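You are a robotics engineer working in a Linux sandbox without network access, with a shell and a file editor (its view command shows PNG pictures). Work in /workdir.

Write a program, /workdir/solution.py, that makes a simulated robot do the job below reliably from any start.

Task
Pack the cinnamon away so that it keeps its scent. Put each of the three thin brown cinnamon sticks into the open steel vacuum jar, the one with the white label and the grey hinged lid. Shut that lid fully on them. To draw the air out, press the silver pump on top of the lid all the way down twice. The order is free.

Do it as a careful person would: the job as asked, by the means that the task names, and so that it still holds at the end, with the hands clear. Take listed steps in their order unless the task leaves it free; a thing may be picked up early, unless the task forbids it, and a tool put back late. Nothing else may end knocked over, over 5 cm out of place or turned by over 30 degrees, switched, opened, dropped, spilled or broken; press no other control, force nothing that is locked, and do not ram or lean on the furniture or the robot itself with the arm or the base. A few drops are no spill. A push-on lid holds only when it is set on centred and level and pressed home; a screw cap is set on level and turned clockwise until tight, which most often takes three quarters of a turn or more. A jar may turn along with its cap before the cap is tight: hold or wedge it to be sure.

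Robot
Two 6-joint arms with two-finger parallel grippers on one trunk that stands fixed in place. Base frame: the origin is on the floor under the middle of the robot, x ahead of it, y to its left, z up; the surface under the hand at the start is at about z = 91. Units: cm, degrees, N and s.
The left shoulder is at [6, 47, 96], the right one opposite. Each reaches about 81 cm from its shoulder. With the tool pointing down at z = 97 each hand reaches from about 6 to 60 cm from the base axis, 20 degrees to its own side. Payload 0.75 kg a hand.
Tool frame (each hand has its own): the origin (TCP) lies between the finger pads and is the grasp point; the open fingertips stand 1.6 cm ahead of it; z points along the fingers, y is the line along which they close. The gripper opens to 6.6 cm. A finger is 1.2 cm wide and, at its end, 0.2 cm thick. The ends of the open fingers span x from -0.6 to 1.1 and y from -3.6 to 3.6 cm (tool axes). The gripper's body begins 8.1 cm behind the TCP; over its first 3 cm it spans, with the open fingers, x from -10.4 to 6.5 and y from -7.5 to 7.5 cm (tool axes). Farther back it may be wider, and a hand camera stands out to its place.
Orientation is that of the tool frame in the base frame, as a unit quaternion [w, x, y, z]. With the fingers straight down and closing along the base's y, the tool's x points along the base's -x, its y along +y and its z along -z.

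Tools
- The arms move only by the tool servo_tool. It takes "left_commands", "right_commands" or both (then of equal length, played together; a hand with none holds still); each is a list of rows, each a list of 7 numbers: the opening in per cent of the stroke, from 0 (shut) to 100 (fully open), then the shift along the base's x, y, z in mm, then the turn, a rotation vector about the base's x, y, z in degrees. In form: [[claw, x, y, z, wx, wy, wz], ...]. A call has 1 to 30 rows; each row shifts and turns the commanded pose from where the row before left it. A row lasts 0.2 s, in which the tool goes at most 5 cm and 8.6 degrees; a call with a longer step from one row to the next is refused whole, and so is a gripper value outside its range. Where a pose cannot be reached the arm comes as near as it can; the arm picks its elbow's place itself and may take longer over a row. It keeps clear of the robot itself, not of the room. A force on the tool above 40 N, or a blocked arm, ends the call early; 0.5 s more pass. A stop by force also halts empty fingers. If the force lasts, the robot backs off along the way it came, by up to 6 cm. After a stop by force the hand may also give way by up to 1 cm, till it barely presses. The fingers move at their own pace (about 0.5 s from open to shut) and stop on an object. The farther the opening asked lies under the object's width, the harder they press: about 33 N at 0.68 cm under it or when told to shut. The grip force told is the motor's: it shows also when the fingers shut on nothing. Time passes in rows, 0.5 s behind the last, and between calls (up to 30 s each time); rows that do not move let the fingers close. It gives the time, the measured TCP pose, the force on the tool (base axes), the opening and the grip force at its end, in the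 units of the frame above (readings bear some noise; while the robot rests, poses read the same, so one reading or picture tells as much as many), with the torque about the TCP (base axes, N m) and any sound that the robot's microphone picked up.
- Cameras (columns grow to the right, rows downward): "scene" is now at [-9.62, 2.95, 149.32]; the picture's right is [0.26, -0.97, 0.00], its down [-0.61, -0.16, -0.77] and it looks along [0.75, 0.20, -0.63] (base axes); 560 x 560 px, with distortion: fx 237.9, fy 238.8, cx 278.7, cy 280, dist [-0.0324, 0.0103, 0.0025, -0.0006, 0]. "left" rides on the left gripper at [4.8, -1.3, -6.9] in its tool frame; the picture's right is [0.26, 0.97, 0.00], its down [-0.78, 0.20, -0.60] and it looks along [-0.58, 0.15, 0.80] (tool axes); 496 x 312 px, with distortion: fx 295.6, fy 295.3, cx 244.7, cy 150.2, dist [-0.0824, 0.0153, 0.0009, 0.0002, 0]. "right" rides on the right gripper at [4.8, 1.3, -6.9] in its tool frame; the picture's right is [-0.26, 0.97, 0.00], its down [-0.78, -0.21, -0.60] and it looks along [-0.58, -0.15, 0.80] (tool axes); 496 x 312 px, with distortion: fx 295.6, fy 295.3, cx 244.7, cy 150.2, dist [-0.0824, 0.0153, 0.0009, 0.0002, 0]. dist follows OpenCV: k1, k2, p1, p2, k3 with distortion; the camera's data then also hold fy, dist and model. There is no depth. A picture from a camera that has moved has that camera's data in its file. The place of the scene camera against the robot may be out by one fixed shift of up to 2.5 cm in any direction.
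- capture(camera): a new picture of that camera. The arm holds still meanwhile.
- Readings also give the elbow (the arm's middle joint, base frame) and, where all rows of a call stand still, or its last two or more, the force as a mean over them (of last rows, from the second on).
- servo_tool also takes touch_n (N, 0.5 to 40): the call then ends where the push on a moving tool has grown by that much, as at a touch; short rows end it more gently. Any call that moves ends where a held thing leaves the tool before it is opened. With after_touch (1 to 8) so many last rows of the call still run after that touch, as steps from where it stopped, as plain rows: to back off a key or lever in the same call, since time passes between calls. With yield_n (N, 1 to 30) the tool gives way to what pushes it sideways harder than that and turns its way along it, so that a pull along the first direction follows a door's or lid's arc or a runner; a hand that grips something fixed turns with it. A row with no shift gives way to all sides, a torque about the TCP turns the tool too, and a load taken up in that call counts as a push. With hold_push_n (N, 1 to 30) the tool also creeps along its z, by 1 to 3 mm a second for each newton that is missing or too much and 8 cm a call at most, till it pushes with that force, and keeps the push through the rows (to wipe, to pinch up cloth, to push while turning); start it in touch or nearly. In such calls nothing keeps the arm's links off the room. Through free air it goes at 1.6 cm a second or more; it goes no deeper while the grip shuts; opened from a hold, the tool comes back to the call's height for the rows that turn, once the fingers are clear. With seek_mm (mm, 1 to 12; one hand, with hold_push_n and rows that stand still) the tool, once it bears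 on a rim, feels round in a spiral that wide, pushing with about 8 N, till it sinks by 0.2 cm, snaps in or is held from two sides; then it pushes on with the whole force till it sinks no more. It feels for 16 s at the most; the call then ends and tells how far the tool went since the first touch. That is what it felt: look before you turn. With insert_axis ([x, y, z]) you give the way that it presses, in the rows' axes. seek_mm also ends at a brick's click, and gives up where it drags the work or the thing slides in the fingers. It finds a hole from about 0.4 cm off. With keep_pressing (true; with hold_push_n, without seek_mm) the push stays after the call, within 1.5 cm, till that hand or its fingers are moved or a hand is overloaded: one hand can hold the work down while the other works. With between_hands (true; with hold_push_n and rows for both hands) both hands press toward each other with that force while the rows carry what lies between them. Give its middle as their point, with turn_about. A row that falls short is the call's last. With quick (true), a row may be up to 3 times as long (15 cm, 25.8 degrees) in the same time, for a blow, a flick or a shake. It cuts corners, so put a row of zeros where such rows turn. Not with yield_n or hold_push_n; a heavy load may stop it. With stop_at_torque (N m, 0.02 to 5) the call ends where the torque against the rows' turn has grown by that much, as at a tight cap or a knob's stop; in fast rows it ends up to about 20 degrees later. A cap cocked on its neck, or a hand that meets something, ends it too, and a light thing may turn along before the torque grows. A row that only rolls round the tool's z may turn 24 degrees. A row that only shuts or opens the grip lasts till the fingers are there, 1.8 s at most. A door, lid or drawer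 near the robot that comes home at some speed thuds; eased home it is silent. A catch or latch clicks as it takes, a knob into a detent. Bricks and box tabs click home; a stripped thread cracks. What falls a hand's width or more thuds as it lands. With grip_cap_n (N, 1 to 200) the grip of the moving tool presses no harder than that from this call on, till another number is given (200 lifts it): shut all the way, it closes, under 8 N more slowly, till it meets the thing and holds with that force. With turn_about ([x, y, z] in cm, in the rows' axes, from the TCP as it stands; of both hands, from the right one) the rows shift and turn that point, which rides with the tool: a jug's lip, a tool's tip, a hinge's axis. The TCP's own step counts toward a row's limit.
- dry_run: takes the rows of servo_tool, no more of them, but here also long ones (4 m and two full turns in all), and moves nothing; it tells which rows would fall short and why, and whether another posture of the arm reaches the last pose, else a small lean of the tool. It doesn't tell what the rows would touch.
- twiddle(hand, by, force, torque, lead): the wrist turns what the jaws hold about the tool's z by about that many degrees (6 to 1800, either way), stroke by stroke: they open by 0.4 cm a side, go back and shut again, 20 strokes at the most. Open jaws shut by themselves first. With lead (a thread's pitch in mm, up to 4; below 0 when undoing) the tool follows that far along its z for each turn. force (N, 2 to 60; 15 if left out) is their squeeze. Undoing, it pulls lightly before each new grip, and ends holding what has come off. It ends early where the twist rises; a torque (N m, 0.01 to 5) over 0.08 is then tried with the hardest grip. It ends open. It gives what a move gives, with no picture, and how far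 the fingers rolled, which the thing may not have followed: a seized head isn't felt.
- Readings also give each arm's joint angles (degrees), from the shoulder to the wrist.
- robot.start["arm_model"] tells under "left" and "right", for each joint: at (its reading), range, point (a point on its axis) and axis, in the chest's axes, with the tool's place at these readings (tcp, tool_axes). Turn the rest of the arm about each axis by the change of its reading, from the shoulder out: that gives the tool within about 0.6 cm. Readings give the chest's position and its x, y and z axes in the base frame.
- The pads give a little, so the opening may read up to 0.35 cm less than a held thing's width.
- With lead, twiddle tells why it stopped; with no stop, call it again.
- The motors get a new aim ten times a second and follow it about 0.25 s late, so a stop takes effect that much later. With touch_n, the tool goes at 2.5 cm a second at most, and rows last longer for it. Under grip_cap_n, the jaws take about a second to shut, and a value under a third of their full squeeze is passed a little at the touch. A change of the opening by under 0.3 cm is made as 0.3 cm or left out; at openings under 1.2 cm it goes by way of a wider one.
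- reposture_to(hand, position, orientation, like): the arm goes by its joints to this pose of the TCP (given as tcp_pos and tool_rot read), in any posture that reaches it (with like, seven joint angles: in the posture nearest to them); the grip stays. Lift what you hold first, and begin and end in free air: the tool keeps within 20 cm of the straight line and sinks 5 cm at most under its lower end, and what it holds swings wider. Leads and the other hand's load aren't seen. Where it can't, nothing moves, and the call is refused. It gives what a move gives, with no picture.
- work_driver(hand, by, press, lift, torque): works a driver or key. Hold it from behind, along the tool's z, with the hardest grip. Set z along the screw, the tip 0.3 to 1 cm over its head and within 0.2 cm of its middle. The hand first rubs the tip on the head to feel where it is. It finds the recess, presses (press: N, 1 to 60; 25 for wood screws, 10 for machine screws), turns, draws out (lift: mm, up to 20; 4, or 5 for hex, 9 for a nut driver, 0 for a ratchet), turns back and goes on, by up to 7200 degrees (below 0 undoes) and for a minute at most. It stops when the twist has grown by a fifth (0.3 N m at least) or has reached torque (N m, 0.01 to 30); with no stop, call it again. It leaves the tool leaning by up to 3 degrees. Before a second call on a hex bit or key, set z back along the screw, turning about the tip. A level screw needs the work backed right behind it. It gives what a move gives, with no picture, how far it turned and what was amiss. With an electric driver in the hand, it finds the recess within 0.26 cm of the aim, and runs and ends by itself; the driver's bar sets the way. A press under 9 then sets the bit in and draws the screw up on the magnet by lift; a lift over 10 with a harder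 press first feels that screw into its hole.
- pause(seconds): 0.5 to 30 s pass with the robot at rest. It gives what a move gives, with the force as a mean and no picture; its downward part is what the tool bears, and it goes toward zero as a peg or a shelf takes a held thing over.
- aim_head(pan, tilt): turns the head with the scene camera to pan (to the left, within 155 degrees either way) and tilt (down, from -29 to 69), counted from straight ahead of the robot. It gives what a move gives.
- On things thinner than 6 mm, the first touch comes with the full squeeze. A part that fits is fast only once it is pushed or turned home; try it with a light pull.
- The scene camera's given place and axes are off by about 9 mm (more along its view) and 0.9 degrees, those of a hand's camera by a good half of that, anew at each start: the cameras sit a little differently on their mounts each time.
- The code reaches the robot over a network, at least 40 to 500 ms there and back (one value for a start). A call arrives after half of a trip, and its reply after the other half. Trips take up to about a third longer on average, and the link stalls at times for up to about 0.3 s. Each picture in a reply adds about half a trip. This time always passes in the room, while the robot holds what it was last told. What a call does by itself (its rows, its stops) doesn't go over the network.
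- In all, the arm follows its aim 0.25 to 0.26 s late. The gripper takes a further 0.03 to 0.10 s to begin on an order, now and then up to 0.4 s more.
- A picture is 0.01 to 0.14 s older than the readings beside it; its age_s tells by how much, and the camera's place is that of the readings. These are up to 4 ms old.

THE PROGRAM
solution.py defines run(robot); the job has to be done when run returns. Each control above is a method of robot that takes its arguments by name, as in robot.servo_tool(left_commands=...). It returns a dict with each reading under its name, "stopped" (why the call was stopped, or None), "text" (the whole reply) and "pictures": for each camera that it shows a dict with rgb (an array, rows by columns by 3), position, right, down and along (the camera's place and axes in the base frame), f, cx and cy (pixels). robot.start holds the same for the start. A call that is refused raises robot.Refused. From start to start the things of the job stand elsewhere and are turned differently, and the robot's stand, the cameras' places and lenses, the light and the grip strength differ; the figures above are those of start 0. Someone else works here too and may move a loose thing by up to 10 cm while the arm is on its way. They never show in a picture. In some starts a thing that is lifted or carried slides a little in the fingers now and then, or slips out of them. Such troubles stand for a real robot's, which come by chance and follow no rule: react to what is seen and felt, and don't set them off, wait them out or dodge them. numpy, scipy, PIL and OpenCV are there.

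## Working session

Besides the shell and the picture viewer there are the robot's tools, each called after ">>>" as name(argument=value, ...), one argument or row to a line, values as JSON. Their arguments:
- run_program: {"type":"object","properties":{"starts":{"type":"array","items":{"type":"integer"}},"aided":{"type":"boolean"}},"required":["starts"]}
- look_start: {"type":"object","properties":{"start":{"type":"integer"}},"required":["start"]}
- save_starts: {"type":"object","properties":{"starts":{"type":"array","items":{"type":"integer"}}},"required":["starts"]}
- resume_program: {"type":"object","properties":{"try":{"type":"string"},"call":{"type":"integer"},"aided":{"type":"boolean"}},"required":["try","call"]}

Start 0 reads:
t: 0.0
left_tcp_pos: [30.06, 46.97, 115.76]
left_tool_rot: [-0.003, -0.001, 1.0, 0.0]
left_wrist_force: [-0.9, 0.1, 0.1]
left_torque: [0.0, -0.01, -0.01]
left_grip_width: 6.61
left_grip_force: 0.1
left_joint angles: [0.1, -19.2, 0.0, 90.8, 0.0, 108.9, 0.1]
left_elbow: [1.71, 46.99, 126.32]
right_tcp_pos: [30.02, -47.01, 115.82]
right_tool_rot: [-0.003, 0.0, 1.0, -0.001]
right_wrist_force: [0.1, 0.3, 0.1]
right_torque: [0.01, -0.01, 0.01]
right_grip_width: 6.61
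right_grip_force: 0.2
right_joint angles: [0.0, -19.3, 0.0, 90.8, -0.1, 108.9, -0.1]
right_elbow: [1.7, -47.0, 126.3]
chest position: [-0.02, -0.0, 96.02]
chest axes: [[1.0, 0.0, 0.0], [0.0, 1.0, 0.0], [0.0, 0.0, 1.0]]
head pan, tilt: [14.9, 39.4]
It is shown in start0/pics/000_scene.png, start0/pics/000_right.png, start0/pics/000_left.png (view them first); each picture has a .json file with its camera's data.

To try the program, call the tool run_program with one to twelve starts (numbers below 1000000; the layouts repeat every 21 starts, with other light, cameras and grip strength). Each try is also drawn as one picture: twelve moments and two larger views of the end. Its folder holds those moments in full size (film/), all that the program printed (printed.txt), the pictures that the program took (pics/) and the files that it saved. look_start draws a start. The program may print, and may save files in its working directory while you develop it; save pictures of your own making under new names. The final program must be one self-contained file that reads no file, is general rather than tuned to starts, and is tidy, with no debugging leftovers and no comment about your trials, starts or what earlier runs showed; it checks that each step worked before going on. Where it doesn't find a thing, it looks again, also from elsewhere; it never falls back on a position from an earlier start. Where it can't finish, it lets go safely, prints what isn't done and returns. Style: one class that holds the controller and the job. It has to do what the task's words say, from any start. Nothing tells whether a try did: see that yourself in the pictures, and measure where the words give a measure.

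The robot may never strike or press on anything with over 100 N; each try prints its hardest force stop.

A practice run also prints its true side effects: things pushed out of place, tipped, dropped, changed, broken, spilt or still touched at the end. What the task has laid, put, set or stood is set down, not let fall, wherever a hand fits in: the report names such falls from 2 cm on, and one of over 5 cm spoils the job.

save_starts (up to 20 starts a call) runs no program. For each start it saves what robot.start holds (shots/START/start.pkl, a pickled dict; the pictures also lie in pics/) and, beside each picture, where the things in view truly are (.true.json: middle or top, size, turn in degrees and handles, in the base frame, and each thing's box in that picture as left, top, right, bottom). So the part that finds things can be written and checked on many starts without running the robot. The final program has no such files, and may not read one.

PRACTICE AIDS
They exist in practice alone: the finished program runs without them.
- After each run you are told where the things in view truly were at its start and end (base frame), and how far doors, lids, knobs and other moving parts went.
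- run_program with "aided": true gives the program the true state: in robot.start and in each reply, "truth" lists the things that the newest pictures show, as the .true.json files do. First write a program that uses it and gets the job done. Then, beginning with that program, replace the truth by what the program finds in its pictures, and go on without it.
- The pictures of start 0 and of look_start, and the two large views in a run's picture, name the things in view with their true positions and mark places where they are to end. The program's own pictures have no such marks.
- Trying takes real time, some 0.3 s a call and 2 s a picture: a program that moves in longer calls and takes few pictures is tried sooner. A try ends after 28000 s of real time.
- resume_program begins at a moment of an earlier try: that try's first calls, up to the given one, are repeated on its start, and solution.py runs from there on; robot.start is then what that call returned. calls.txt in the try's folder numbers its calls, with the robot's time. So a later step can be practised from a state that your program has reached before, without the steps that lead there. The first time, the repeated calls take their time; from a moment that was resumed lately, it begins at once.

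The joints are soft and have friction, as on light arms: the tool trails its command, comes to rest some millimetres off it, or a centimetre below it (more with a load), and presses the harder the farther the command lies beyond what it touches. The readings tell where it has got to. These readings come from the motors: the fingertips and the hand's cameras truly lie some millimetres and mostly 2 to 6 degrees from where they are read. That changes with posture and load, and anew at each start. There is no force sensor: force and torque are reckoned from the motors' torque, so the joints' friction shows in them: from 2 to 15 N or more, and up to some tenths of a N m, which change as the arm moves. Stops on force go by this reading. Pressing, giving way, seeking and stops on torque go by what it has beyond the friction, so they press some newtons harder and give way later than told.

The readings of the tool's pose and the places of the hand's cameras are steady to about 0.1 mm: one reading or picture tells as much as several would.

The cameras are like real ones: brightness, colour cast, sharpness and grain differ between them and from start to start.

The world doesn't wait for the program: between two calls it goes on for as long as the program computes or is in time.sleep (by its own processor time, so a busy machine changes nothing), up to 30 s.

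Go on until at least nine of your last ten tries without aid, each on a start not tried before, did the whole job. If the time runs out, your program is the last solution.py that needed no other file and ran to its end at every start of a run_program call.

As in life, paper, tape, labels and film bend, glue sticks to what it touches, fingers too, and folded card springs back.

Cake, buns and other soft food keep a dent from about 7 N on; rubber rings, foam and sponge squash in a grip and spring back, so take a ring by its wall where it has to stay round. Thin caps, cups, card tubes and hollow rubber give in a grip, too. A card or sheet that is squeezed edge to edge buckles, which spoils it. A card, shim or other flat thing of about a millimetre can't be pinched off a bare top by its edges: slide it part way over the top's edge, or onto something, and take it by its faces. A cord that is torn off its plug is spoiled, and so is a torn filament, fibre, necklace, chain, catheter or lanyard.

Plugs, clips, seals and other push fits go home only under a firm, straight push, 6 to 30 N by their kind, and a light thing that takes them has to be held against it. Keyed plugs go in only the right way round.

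```bash
cd /workdir; ls -laR . | head -60; cat start0/pics/*.json; nproc; free -g; python3 -c "import cv2, scipy, numpy; print(cv2.__version__, scipy.__version__, numpy.__version__)"; pip list 2>/dev/null
```

```text
.:
total 16
drwxr-xr-x  4 agent agent 4096 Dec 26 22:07 .
drwxr-xr-x 22 root  root  4096 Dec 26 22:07 ..
drwxr-xr-x  2 agent agent 4096 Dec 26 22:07 pics
drwxr-xr-x  3 agent agent 4096 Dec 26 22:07 start0

./pics:
total 8
drwxr-xr-x 2 agent agent 4096 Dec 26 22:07 .
drwxr-xr-x 4 agent agent 4096 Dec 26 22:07 ..

./start0:
total 12
drwxr-xr-x 3 agent agent 4096 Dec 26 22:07 .
drwxr-xr-x 4 agent agent 4096 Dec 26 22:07 ..
drwxr-xr-x 2 agent agent 4096 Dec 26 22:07 pics

./start0/pics:
total 868
drwxr-xr-x 2 agent agent   4096 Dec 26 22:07 .
drwxr-xr-x 3 agent agent   4096 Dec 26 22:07 ..
-rw-r--r-- 1 agent agent    274 Jan  1  1970 000_left.json
-rw-r--r-- 1 agent agent 214384 Jan  1  1970 000_left.png
-rw-r--r-- 1 agent agent    276 Jan  1  1970 000_right.json
-rw-r--r-- 1 agent agent 207843 Jan  1  1970 000_right.png
-rw-r--r-- 1 agent agent    274 Jan  1  1970 000_scene.json
-rw-r--r-- 1 agent agent 441416 Jan  1  1970 000_scene.png
{"position": [25.47, 45.68, 122.71], "right": [-0.2576, 0.9662, 0.0021], "down": [0.7792, 0.2064, 0.5918], "along": [0.5714, 0.1541, -0.8061], "f": 295.6, "cx": 244.7, "cy": 150.2, "fy": 295.3, "dist": [-0.0824, 0.0153, 0.0009, 0.0002, 0], "model": "radial", "age_s": 0.039}{"position": [25.33, -45.72, 122.91], "right": [0.2557, 0.9668, -0.0029], "down": [0.779, -0.2042, 0.5929], "along": [0.5726, -0.1539, -0.8053], "f": 295.6, "cx": 244.7, "cy": 150.2, "fy": 295.3, "dist": [-0.0824, 0.0153, 0.0009, 0.0002, 0], "model": "radial", "age_s": 0.024}{"position": [-9.62, 2.95, 149.32], "right": [0.2573, -0.9663, 0.0], "down": [-0.6132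, -0.1633, -0.7729], "along": [0.7468, 0.1989, -0.6346], "f": 237.9, "cx": 278.7, "cy": 280.0, "fy": 238.8, "dist": [-0.0324, 0.0103, 0.0025, -0.0006, 0], "model": "radial", "age_s": 0.046}2
               total        used        free      shared  buff/cache   available
Mem:               3           0           3           0           0           3
Swap:              0           0           0
4.12.0 1.16.1 2.3.5
```

View /workdir/start0/pics/000_scene.png

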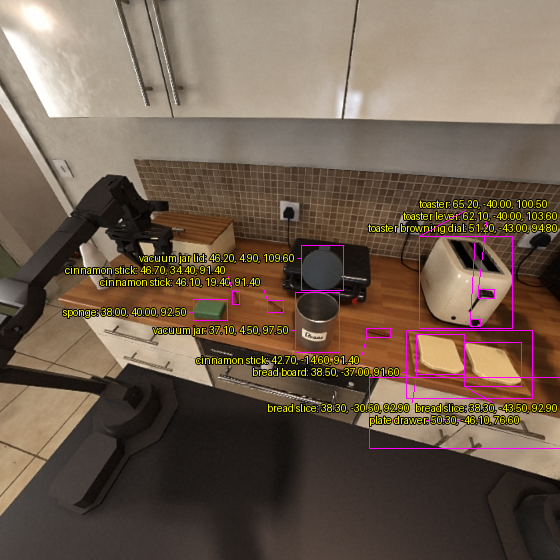

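View /workdir/start0/pics/000_left.png

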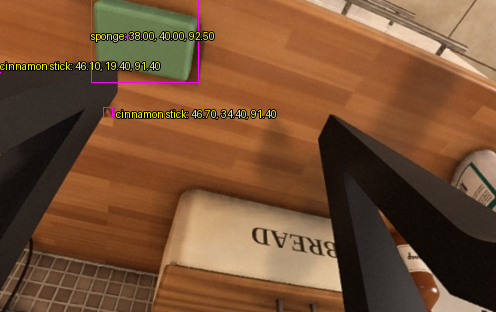

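View /workdir/start0/pics/000_right.png

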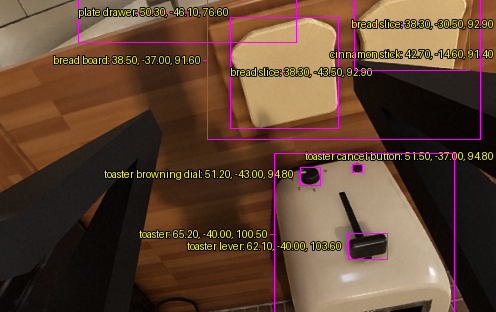

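>>> save_starts(
  starts=[0,1,2,3,4,5,6,7,8,9,10,11,12,13,14,15,16,17,18,19],
)

```text
shots/0: start.pkl, pics/000_scene.true.json, pics/000_right.true.json, pics/000_left.true.json
shots/1: start.pkl, pics/000_scene.true.json, pics/000_right.true.json, pics/000_left.true.json
shots/2: start.pkl, pics/000_scene.true.json, pics/000_right.true.json, pics/000_left.true.json
shots/3: start.pkl, pics/000_scene.true.json, pics/000_right.true.json, pics/000_left.true.json
shots/4: start.pkl, pics/000_scene.true.json, pics/000_right.true.json, pics/000_left.true.json
shots/5: start.pkl, pics/000_scene.true.json, pics/000_right.true.json, pics/000_left.true.json
shots/6: start.pkl, pics/000_scene.true.json, pics/000_right.true.json, pics/000_left.true.json
shots/7: start.pkl, pics/000_scene.true.json, pics/000_right.true.json, pics/000_left.true.json
shots/8: start.pkl, pics/000_scene.true.json, pics/000_right.true.json, pics/000_left.true.json
shots/9: start.pkl, pics/000_scene.true.json, pics/000_right.true.json, pics/000_left.true.json
shots/10: start.pkl, pics/000_scene.true.json, pics/000_right.true.json, pics/000_left.true.json
shots/11: start.pkl, pics/000_scene.true.json, pics/000_right.true.json, pics/000_left.true.json
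shots/12: start.pkl, pics/000_scene.true.json, pics/000_right.true.json, pics/000_left.true.json
shots/13: start.pkl, pics/000_scene.true.json, pics/000_right.true.json, pics/000_left.true.json
shots/14: start.pkl, pics/000_scene.true.json, pics/000_right.true.json, pics/000_left.true.json
shots/15: start.pkl, pics/000_scene.true.json, pics/000_right.true.json, pics/000_left.true.json
shots/16: start.pkl, pics/000_scene.true.json, pics/000_right.true.json, pics/000_left.true.json
shots/17: start.pkl, pics/000_scene.true.json, pics/000_right.true.json, pics/000_left.true.json
shots/18: start.pkl, pics/000_scene.true.json, pics/000_right.true.json, pics/000_left.true.json
shots/19: start.pkl, pics/000_scene.true.json, pics/000_right.true.json, pics/000_left.true.json
```

```bash
cd /workdir; ls; ls -R shots/0; cat shots/0/pics/*scene*.true.json; python3 -c "
import pickle
d=pickle.load(open('shots/0/start.pkl','rb'))
for k,v in d.items():
    if k!='pictures': print(k,':',v)
for k,v in d['pictures'].items(): print(k,{a:(b if a!='rgb' else b.shape) for a,b in v.items()})
"
```

```text
pics
shots
start0
shots/0:
pics
start.pkl

shots/0/pics:
000_left.json
000_left.png
000_left.true.json
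000_right.json
000_right.png
000_right.true.json
000_scene.json
000_scene.png
000_scene.true.json
{"time_s": 0.0, "things": [{"name": "cinnamon stick", "centre": [46.1, 19.4, 91.4], "size": [1.1, 7.0, 0.9], "yaw": -30.0, "tilt": 0, "foot_top_z": [91.0, 91.9], "box": [267, 300, 283, 312]}, {"name": "vacuum jar", "centre": [37.1, 4.5, 97.5], "size": [11.6, 11.2, 13.0], "yaw": -87.0, "tilt": 0, "foot_top_z": [91.0, 104.0], "box": [295, 292, 339, 352]}, {"name": "cinnamon stick", "centre": [46.7, 34.4, 91.4], "size": [1.1, 7.0, 0.9], "yaw": -54.0, "tilt": 0, "foot_top_z": [91.0, 91.9], "box": [232, 291, 239, 304]}, {"name": "cinnamon stick", "centre": [42.7, -14.6, 91.4], "size": [1.1, 7.0, 0.9], "yaw": -4.0, "tilt": 0, "foot_top_z": [91.0, 91.9], "box": [366, 328, 390, 337]}, {"name": "vacuum jar lid", "centre": [46.2, 4.9, 109.6], "handles": [[48.3, 5.0, 116.0]], "moves": "turns", "axis": [-0.05, 1.0, 0.0], "pivot": [43.2, 4.8, 104.1], "now": 110.0, "shut_open": [0.0, 110.0], "box": [301, 245, 343, 290]}, {"name": "bread slice", "centre": [38.3, -43.5, 92.9], "corners": [[34.1, -38.6, 93.2], [34.1, -48.4, 93.2], [43.2, -48.3, 93.2], [43.2, -38.7, 93.2]], "top_z": 93.5, "box": [464, 342, 521, 386]}, {"name": "sponge", "centre": [38.0, 40.0, 92.5], "corners": [[34.7, 44.3, 92.7], [35.5, 35.2, 92.7], [41.3, 35.7, 92.7], [40.5, 44.8, 92.7]], "top_z": 94.0, "box": [193, 299, 227, 320]}, {"name": "bread board", "centre": [38.5, -37.0, 91.6], "size": [27.0, 14.0, 1.2], "yaw": 90.0, "tilt": 0, "foot_top_z": [91.0, 92.2], "box": [406, 330, 532, 398]}, {"name": "bread slice", "centre": [38.3, -30.5, 92.9], "corners": [[34.1, -25.6, 93.2], [34.1, -35.4, 93.2], [43.2, -35.3, 93.2], [43.2, -25.7, 93.2]], "top_z": 93.5, "box": [416, 334, 464, 374]}, {"name": "toaster browning dial", "centre":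 [51.2, -43.0, 94.8], "handles": [[51.1, -43.0, 94.8]], "moves": "turns", "axis": [1.0, 0.0, 0.0], "pivot": [51.8, -43.0, 94.8], "now": 100.0, "shut_open": [0.0, 250.0], "box": [470, 319, 480, 326]}, {"name": "toaster cancel button", "centre": [51.5, -37.0, 94.8], "handles": [[51.4, -37.0, 94.8]], "moves": "slides", "axis": [1.0, 0.0, 0.0], "now": -0.0, "shut_open": [0.0, 0.2]}, {"name": "toaster lever", "centre": [62.1, -40.0, 103.6], "handles": [[50.2, -40.0, 107.3]], "moves": "slides", "axis": [0.0, 0.0, -1.0], "now": -0.0, "shut_open": [0.0, 7.6], "box": [478, 289, 494, 298]}, {"name": "toaster", "centre": [65.2, -40.0, 100.5], "size": [17.0, 27.0, 19.0], "yaw": -90.0, "tilt": 0, "foot_top_z": [91.0, 110.0], "box": [419, 236, 512, 328]}, {"name": "plate drawer", "centre": [50.3, -46.1, 76.6], "handles": [[28.9, -46.1, 78.8]], "moves": "slides", "axis": [-1.0, 0.0, 0.0], "now": 0.0, "shut_open": [0.0, 39.0], "box": [369, 377, 564, 448]}]}stopped : None
text : t: 0.0
left_tcp_pos: [30.06, 46.97, 115.76]
left_tool_rot: [-0.003, -0.001, 1.0, 0.0]
left_wrist_force: [-0.9, 0.1, 0.1]
left_torque: [0.0, -0.01, -0.01]
left_grip_width: 6.61
left_grip_force: 0.1
left_joint angles: [0.1, -19.2, 0.0, 90.8, 0.0, 108.9, 0.1]
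left_elbow: [1.71, 46.99, 126.32]
right_tcp_pos: [30.02, -47.01, 115.82]
right_tool_rot: [-0.003, 0.0, 1.0, -0.001]
right_wrist_force: [0.1, 0.3, 0.1]
right_torque: [0.01, -0.01, 0.01]
right_grip_width: 6.61
right_grip_force: 0.2
right_joint angles: [0.0, -19.3, 0.0, 90.8, -0.1, 108.9, -0.1]
right_elbow: [1.7, -47.0, 126.3]
chest position: [-0.02, -0.0, 96.02]
chest axes: [[1.0, 0.0, 0.0], [0.0, 1.0, 0.0], [0.0, 0.0, 1.0]]
head pan, tilt: [14.9, 39.4]
t : 0.0
left_tcp_pos : [30.06, 46.97, 115.76]
left_tool_rot : [-0.003, -0.001, 1.0, 0.0]
left_wrist_force : [-0.9, 0.1, 0.1]
left_torque : [0.0, -0.01, -0.01]
left_grip_width : 6.61
left_grip_force : 0.1
left_joint angles : [0.1, -19.2, 0.0, 90.8, 0.0, 108.9, 0.1]
left_elbow : [1.71, 46.99, 126.32]
right_tcp_pos : [30.02, -47.01, 115.82]
right_tool_rot : [-0.003, 0.0, 1.0, -0.001]
right_wrist_force : [0.1, 0.3, 0.1]
right_torque : [0.01, -0.01, 0.01]
right_grip_width : 6.61
right_grip_force : 0.2
right_joint angles : [0.0, -19.3, 0.0, 90.8, -0.1, 108.9, -0.1]
right_elbow : [1.7, -47.0, 126.3]
chest position : [-0.02, -0.0, 96.02]
chest axes : [[1.0, 0.0, 0.0], [0.0, 1.0, 0.0], [0.0, 0.0, 1.0]]
head pan, tilt : [14.9, 39.4]
arm_model : {'left': {'at': [0.11, -19.22, 0.0, 90.84, -0.04, 108.85, 0.13], 'range': [[-175.0, 175.0], [-104.0, 70.0], [0.0, 0.0], [2.0, 178.0], [-175.0, 175.0], [-105.0, 126.0], [-175.0, 175.0]], 'point': [[6.0, 47.0, -4.81], [6.0, 47.0, 0.0], [6.0, 47.0, 0.0], [1.75, 47.01, 30.29], [20.73, 46.97, 36.6], [30.22, 46.95, 39.75], [30.13, 46.96, 29.28]], 'axis': [[0.0, 0.0, -1.0], [0.0019, 1.0, 0.0], [0.0, 0.0, 0.0], [0.0019, 1.0, 0.0], [-0.949, 0.0018, -0.3154], [0.0017, 1.0, 0.0007], [0.0081, -0.0007, 1.0]], 'slides': [False, False, False, False, False, False, False], 'tcp': [30.06, 46.97, 19.78], 'tool_axes':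 [[-1.0, -0.0014, 0.0074], [-0.0014, 1.0, 0.0008], [-0.0074, 0.0007, -1.0]]}, 'right': {'at': [0.01, -19.3, 0.0, 90.76, -0.07, 108.92, -0.06], 'range': [[-175.0, 175.0], [-104.0, 70.0], [0.0, 0.0], [2.0, 178.0], [-175.0, 175.0], [-105.0, 126.0], [-175.0, 175.0]], 'point': [[6.0, -47.0, -4.8], [6.0, -47.0, 0.0], [6.0, -47.0, 0.0], [1.71, -47.0, 30.28], [20.67, -47.0, 36.64], [30.15, -46.99, 39.82], [30.08, -47.01, 29.34]], 'axis': [[0.0, 0.0, 1.0], [-0.0003, 1.0, 0.0], [0.0, 0.0, 0.0], [-0.0003, 1.0, 0.0], [0.9481, 0.0002, 0.3179], [0.0001, 1.0, -0.0011], [-0.0068, -0.0011, -1.0]], 'slides': [False, False, False, False, False, False, False], 'tcp': [30.02, -47.02, 19.84], 'tool_axes': [[-1.0, -0.0001, 0.006], [-0.0001, 1.0, -0.0011], [-0.006, -0.0011, -1.0]]}}
scene {'position': array([ -9.62,   2.95, 149.32]), 'right': array([ 0.2573, -0.9663,  0.    ]), 'down': array([-0.6132, -0.1633, -0.7729]), 'along': array([ 0.7468,  0.1989, -0.6346]), 'f': 237.9, 'cx': 278.7, 'cy': 280.0, 'fy': 238.8, 'dist': array([-0.0324,  0.0103,  0.0025, -0.0006,  0.    ]), 'model': 'radial', 'age_s': 0.046, 'rgb': (560, 560, 3)}
right {'position': array([ 25.33, -45.72, 122.91]), 'right': array([ 0.2557,  0.9668, -0.0029]), 'down': array([ 0.779 , -0.2042,  0.5929]), 'along': array([ 0.5726, -0.1539, -0.8053]), 'f': 295.6, 'cx': 244.7, 'cy': 150.2, 'fy': 295.3, 'dist': array([-0.0824,  0.0153,  0.0009,  0.0002,  0.    ]), 'model': 'radial', 'age_s': 0.024, 'rgb': (312, 496, 3)}
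left {'position': array([ 25.47,  45.68, 122.71]), 'right': array([-0.2576,  0.9662,  0.0021]), 'down': array([0.7792, 0.2064, 0.5918]), 'along': array([ 0.5714,  0.1541, -0.8061]), 'f': 295.6, 'cx': 244.7, 'cy': 150.2, 'fy': 295.3, 'dist': array([-0.0824,  0.0153,  0.0009,  0.0002,  0.    ]), 'model': 'radial', 'age_s': 0.039, 'rgb': (312, 496, 3)}
```

>>> save_starts(
  starts=[20,21,22,23,24,25,26,27,28,29,30,31,32,33,34,35,36,37,38,39],
)

```text
shots/20: start.pkl, pics/000_scene.true.json, pics/000_right.true.json, pics/000_left.true.json
shots/21: start.pkl, pics/000_scene.true.json, pics/000_right.true.json, pics/000_left.true.json
shots/22: start.pkl, pics/000_scene.true.json, pics/000_right.true.json, pics/000_left.true.json
shots/23: start.pkl, pics/000_scene.true.json, pics/000_right.true.json, pics/000_left.true.json
shots/24: start.pkl, pics/000_scene.true.json, pics/000_right.true.json, pics/000_left.true.json
shots/25: start.pkl, pics/000_scene.true.json, pics/000_right.true.json, pics/000_left.true.json
shots/26: start.pkl, pics/000_scene.true.json, pics/000_right.true.json, pics/000_left.true.json
shots/27: start.pkl, pics/000_scene.true.json, pics/000_right.true.json, pics/000_left.true.json
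shots/28: start.pkl, pics/000_scene.true.json, pics/000_right.true.json, pics/000_left.true.json
shots/29: start.pkl, pics/000_scene.true.json, pics/000_right.true.json, pics/000_left.true.json
shots/30: start.pkl, pics/000_scene.true.json, pics/000_right.true.json, pics/000_left.true.json
shots/31: start.pkl, pics/000_scene.true.json, pics/000_right.true.json, pics/000_left.true.json
shots/32: start.pkl, pics/000_scene.true.json, pics/000_right.true.json, pics/000_left.true.json
shots/33: start.pkl, pics/000_scene.true.json, pics/000_right.true.json, pics/000_left.true.json
shots/34: start.pkl, pics/000_scene.true.json, pics/000_right.true.json, pics/000_left.true.json
shots/35: start.pkl, pics/000_scene.true.json, pics/000_right.true.json, pics/000_left.true.json
shots/36: start.pkl, pics/000_scene.true.json, pics/000_right.true.json, pics/000_left.true.json
shots/37: start.pkl, pics/000_scene.true.json, pics/000_right.true.json, pics/000_left.true.json
shots/38: start.pkl, pics/000_scene.true.json, pics/000_right.true.json, pics/000_left.true.json
shots/39: start.pkl, pics/000_scene.true.json, pics/000_right.true.json, pics/000_left.true.json
```

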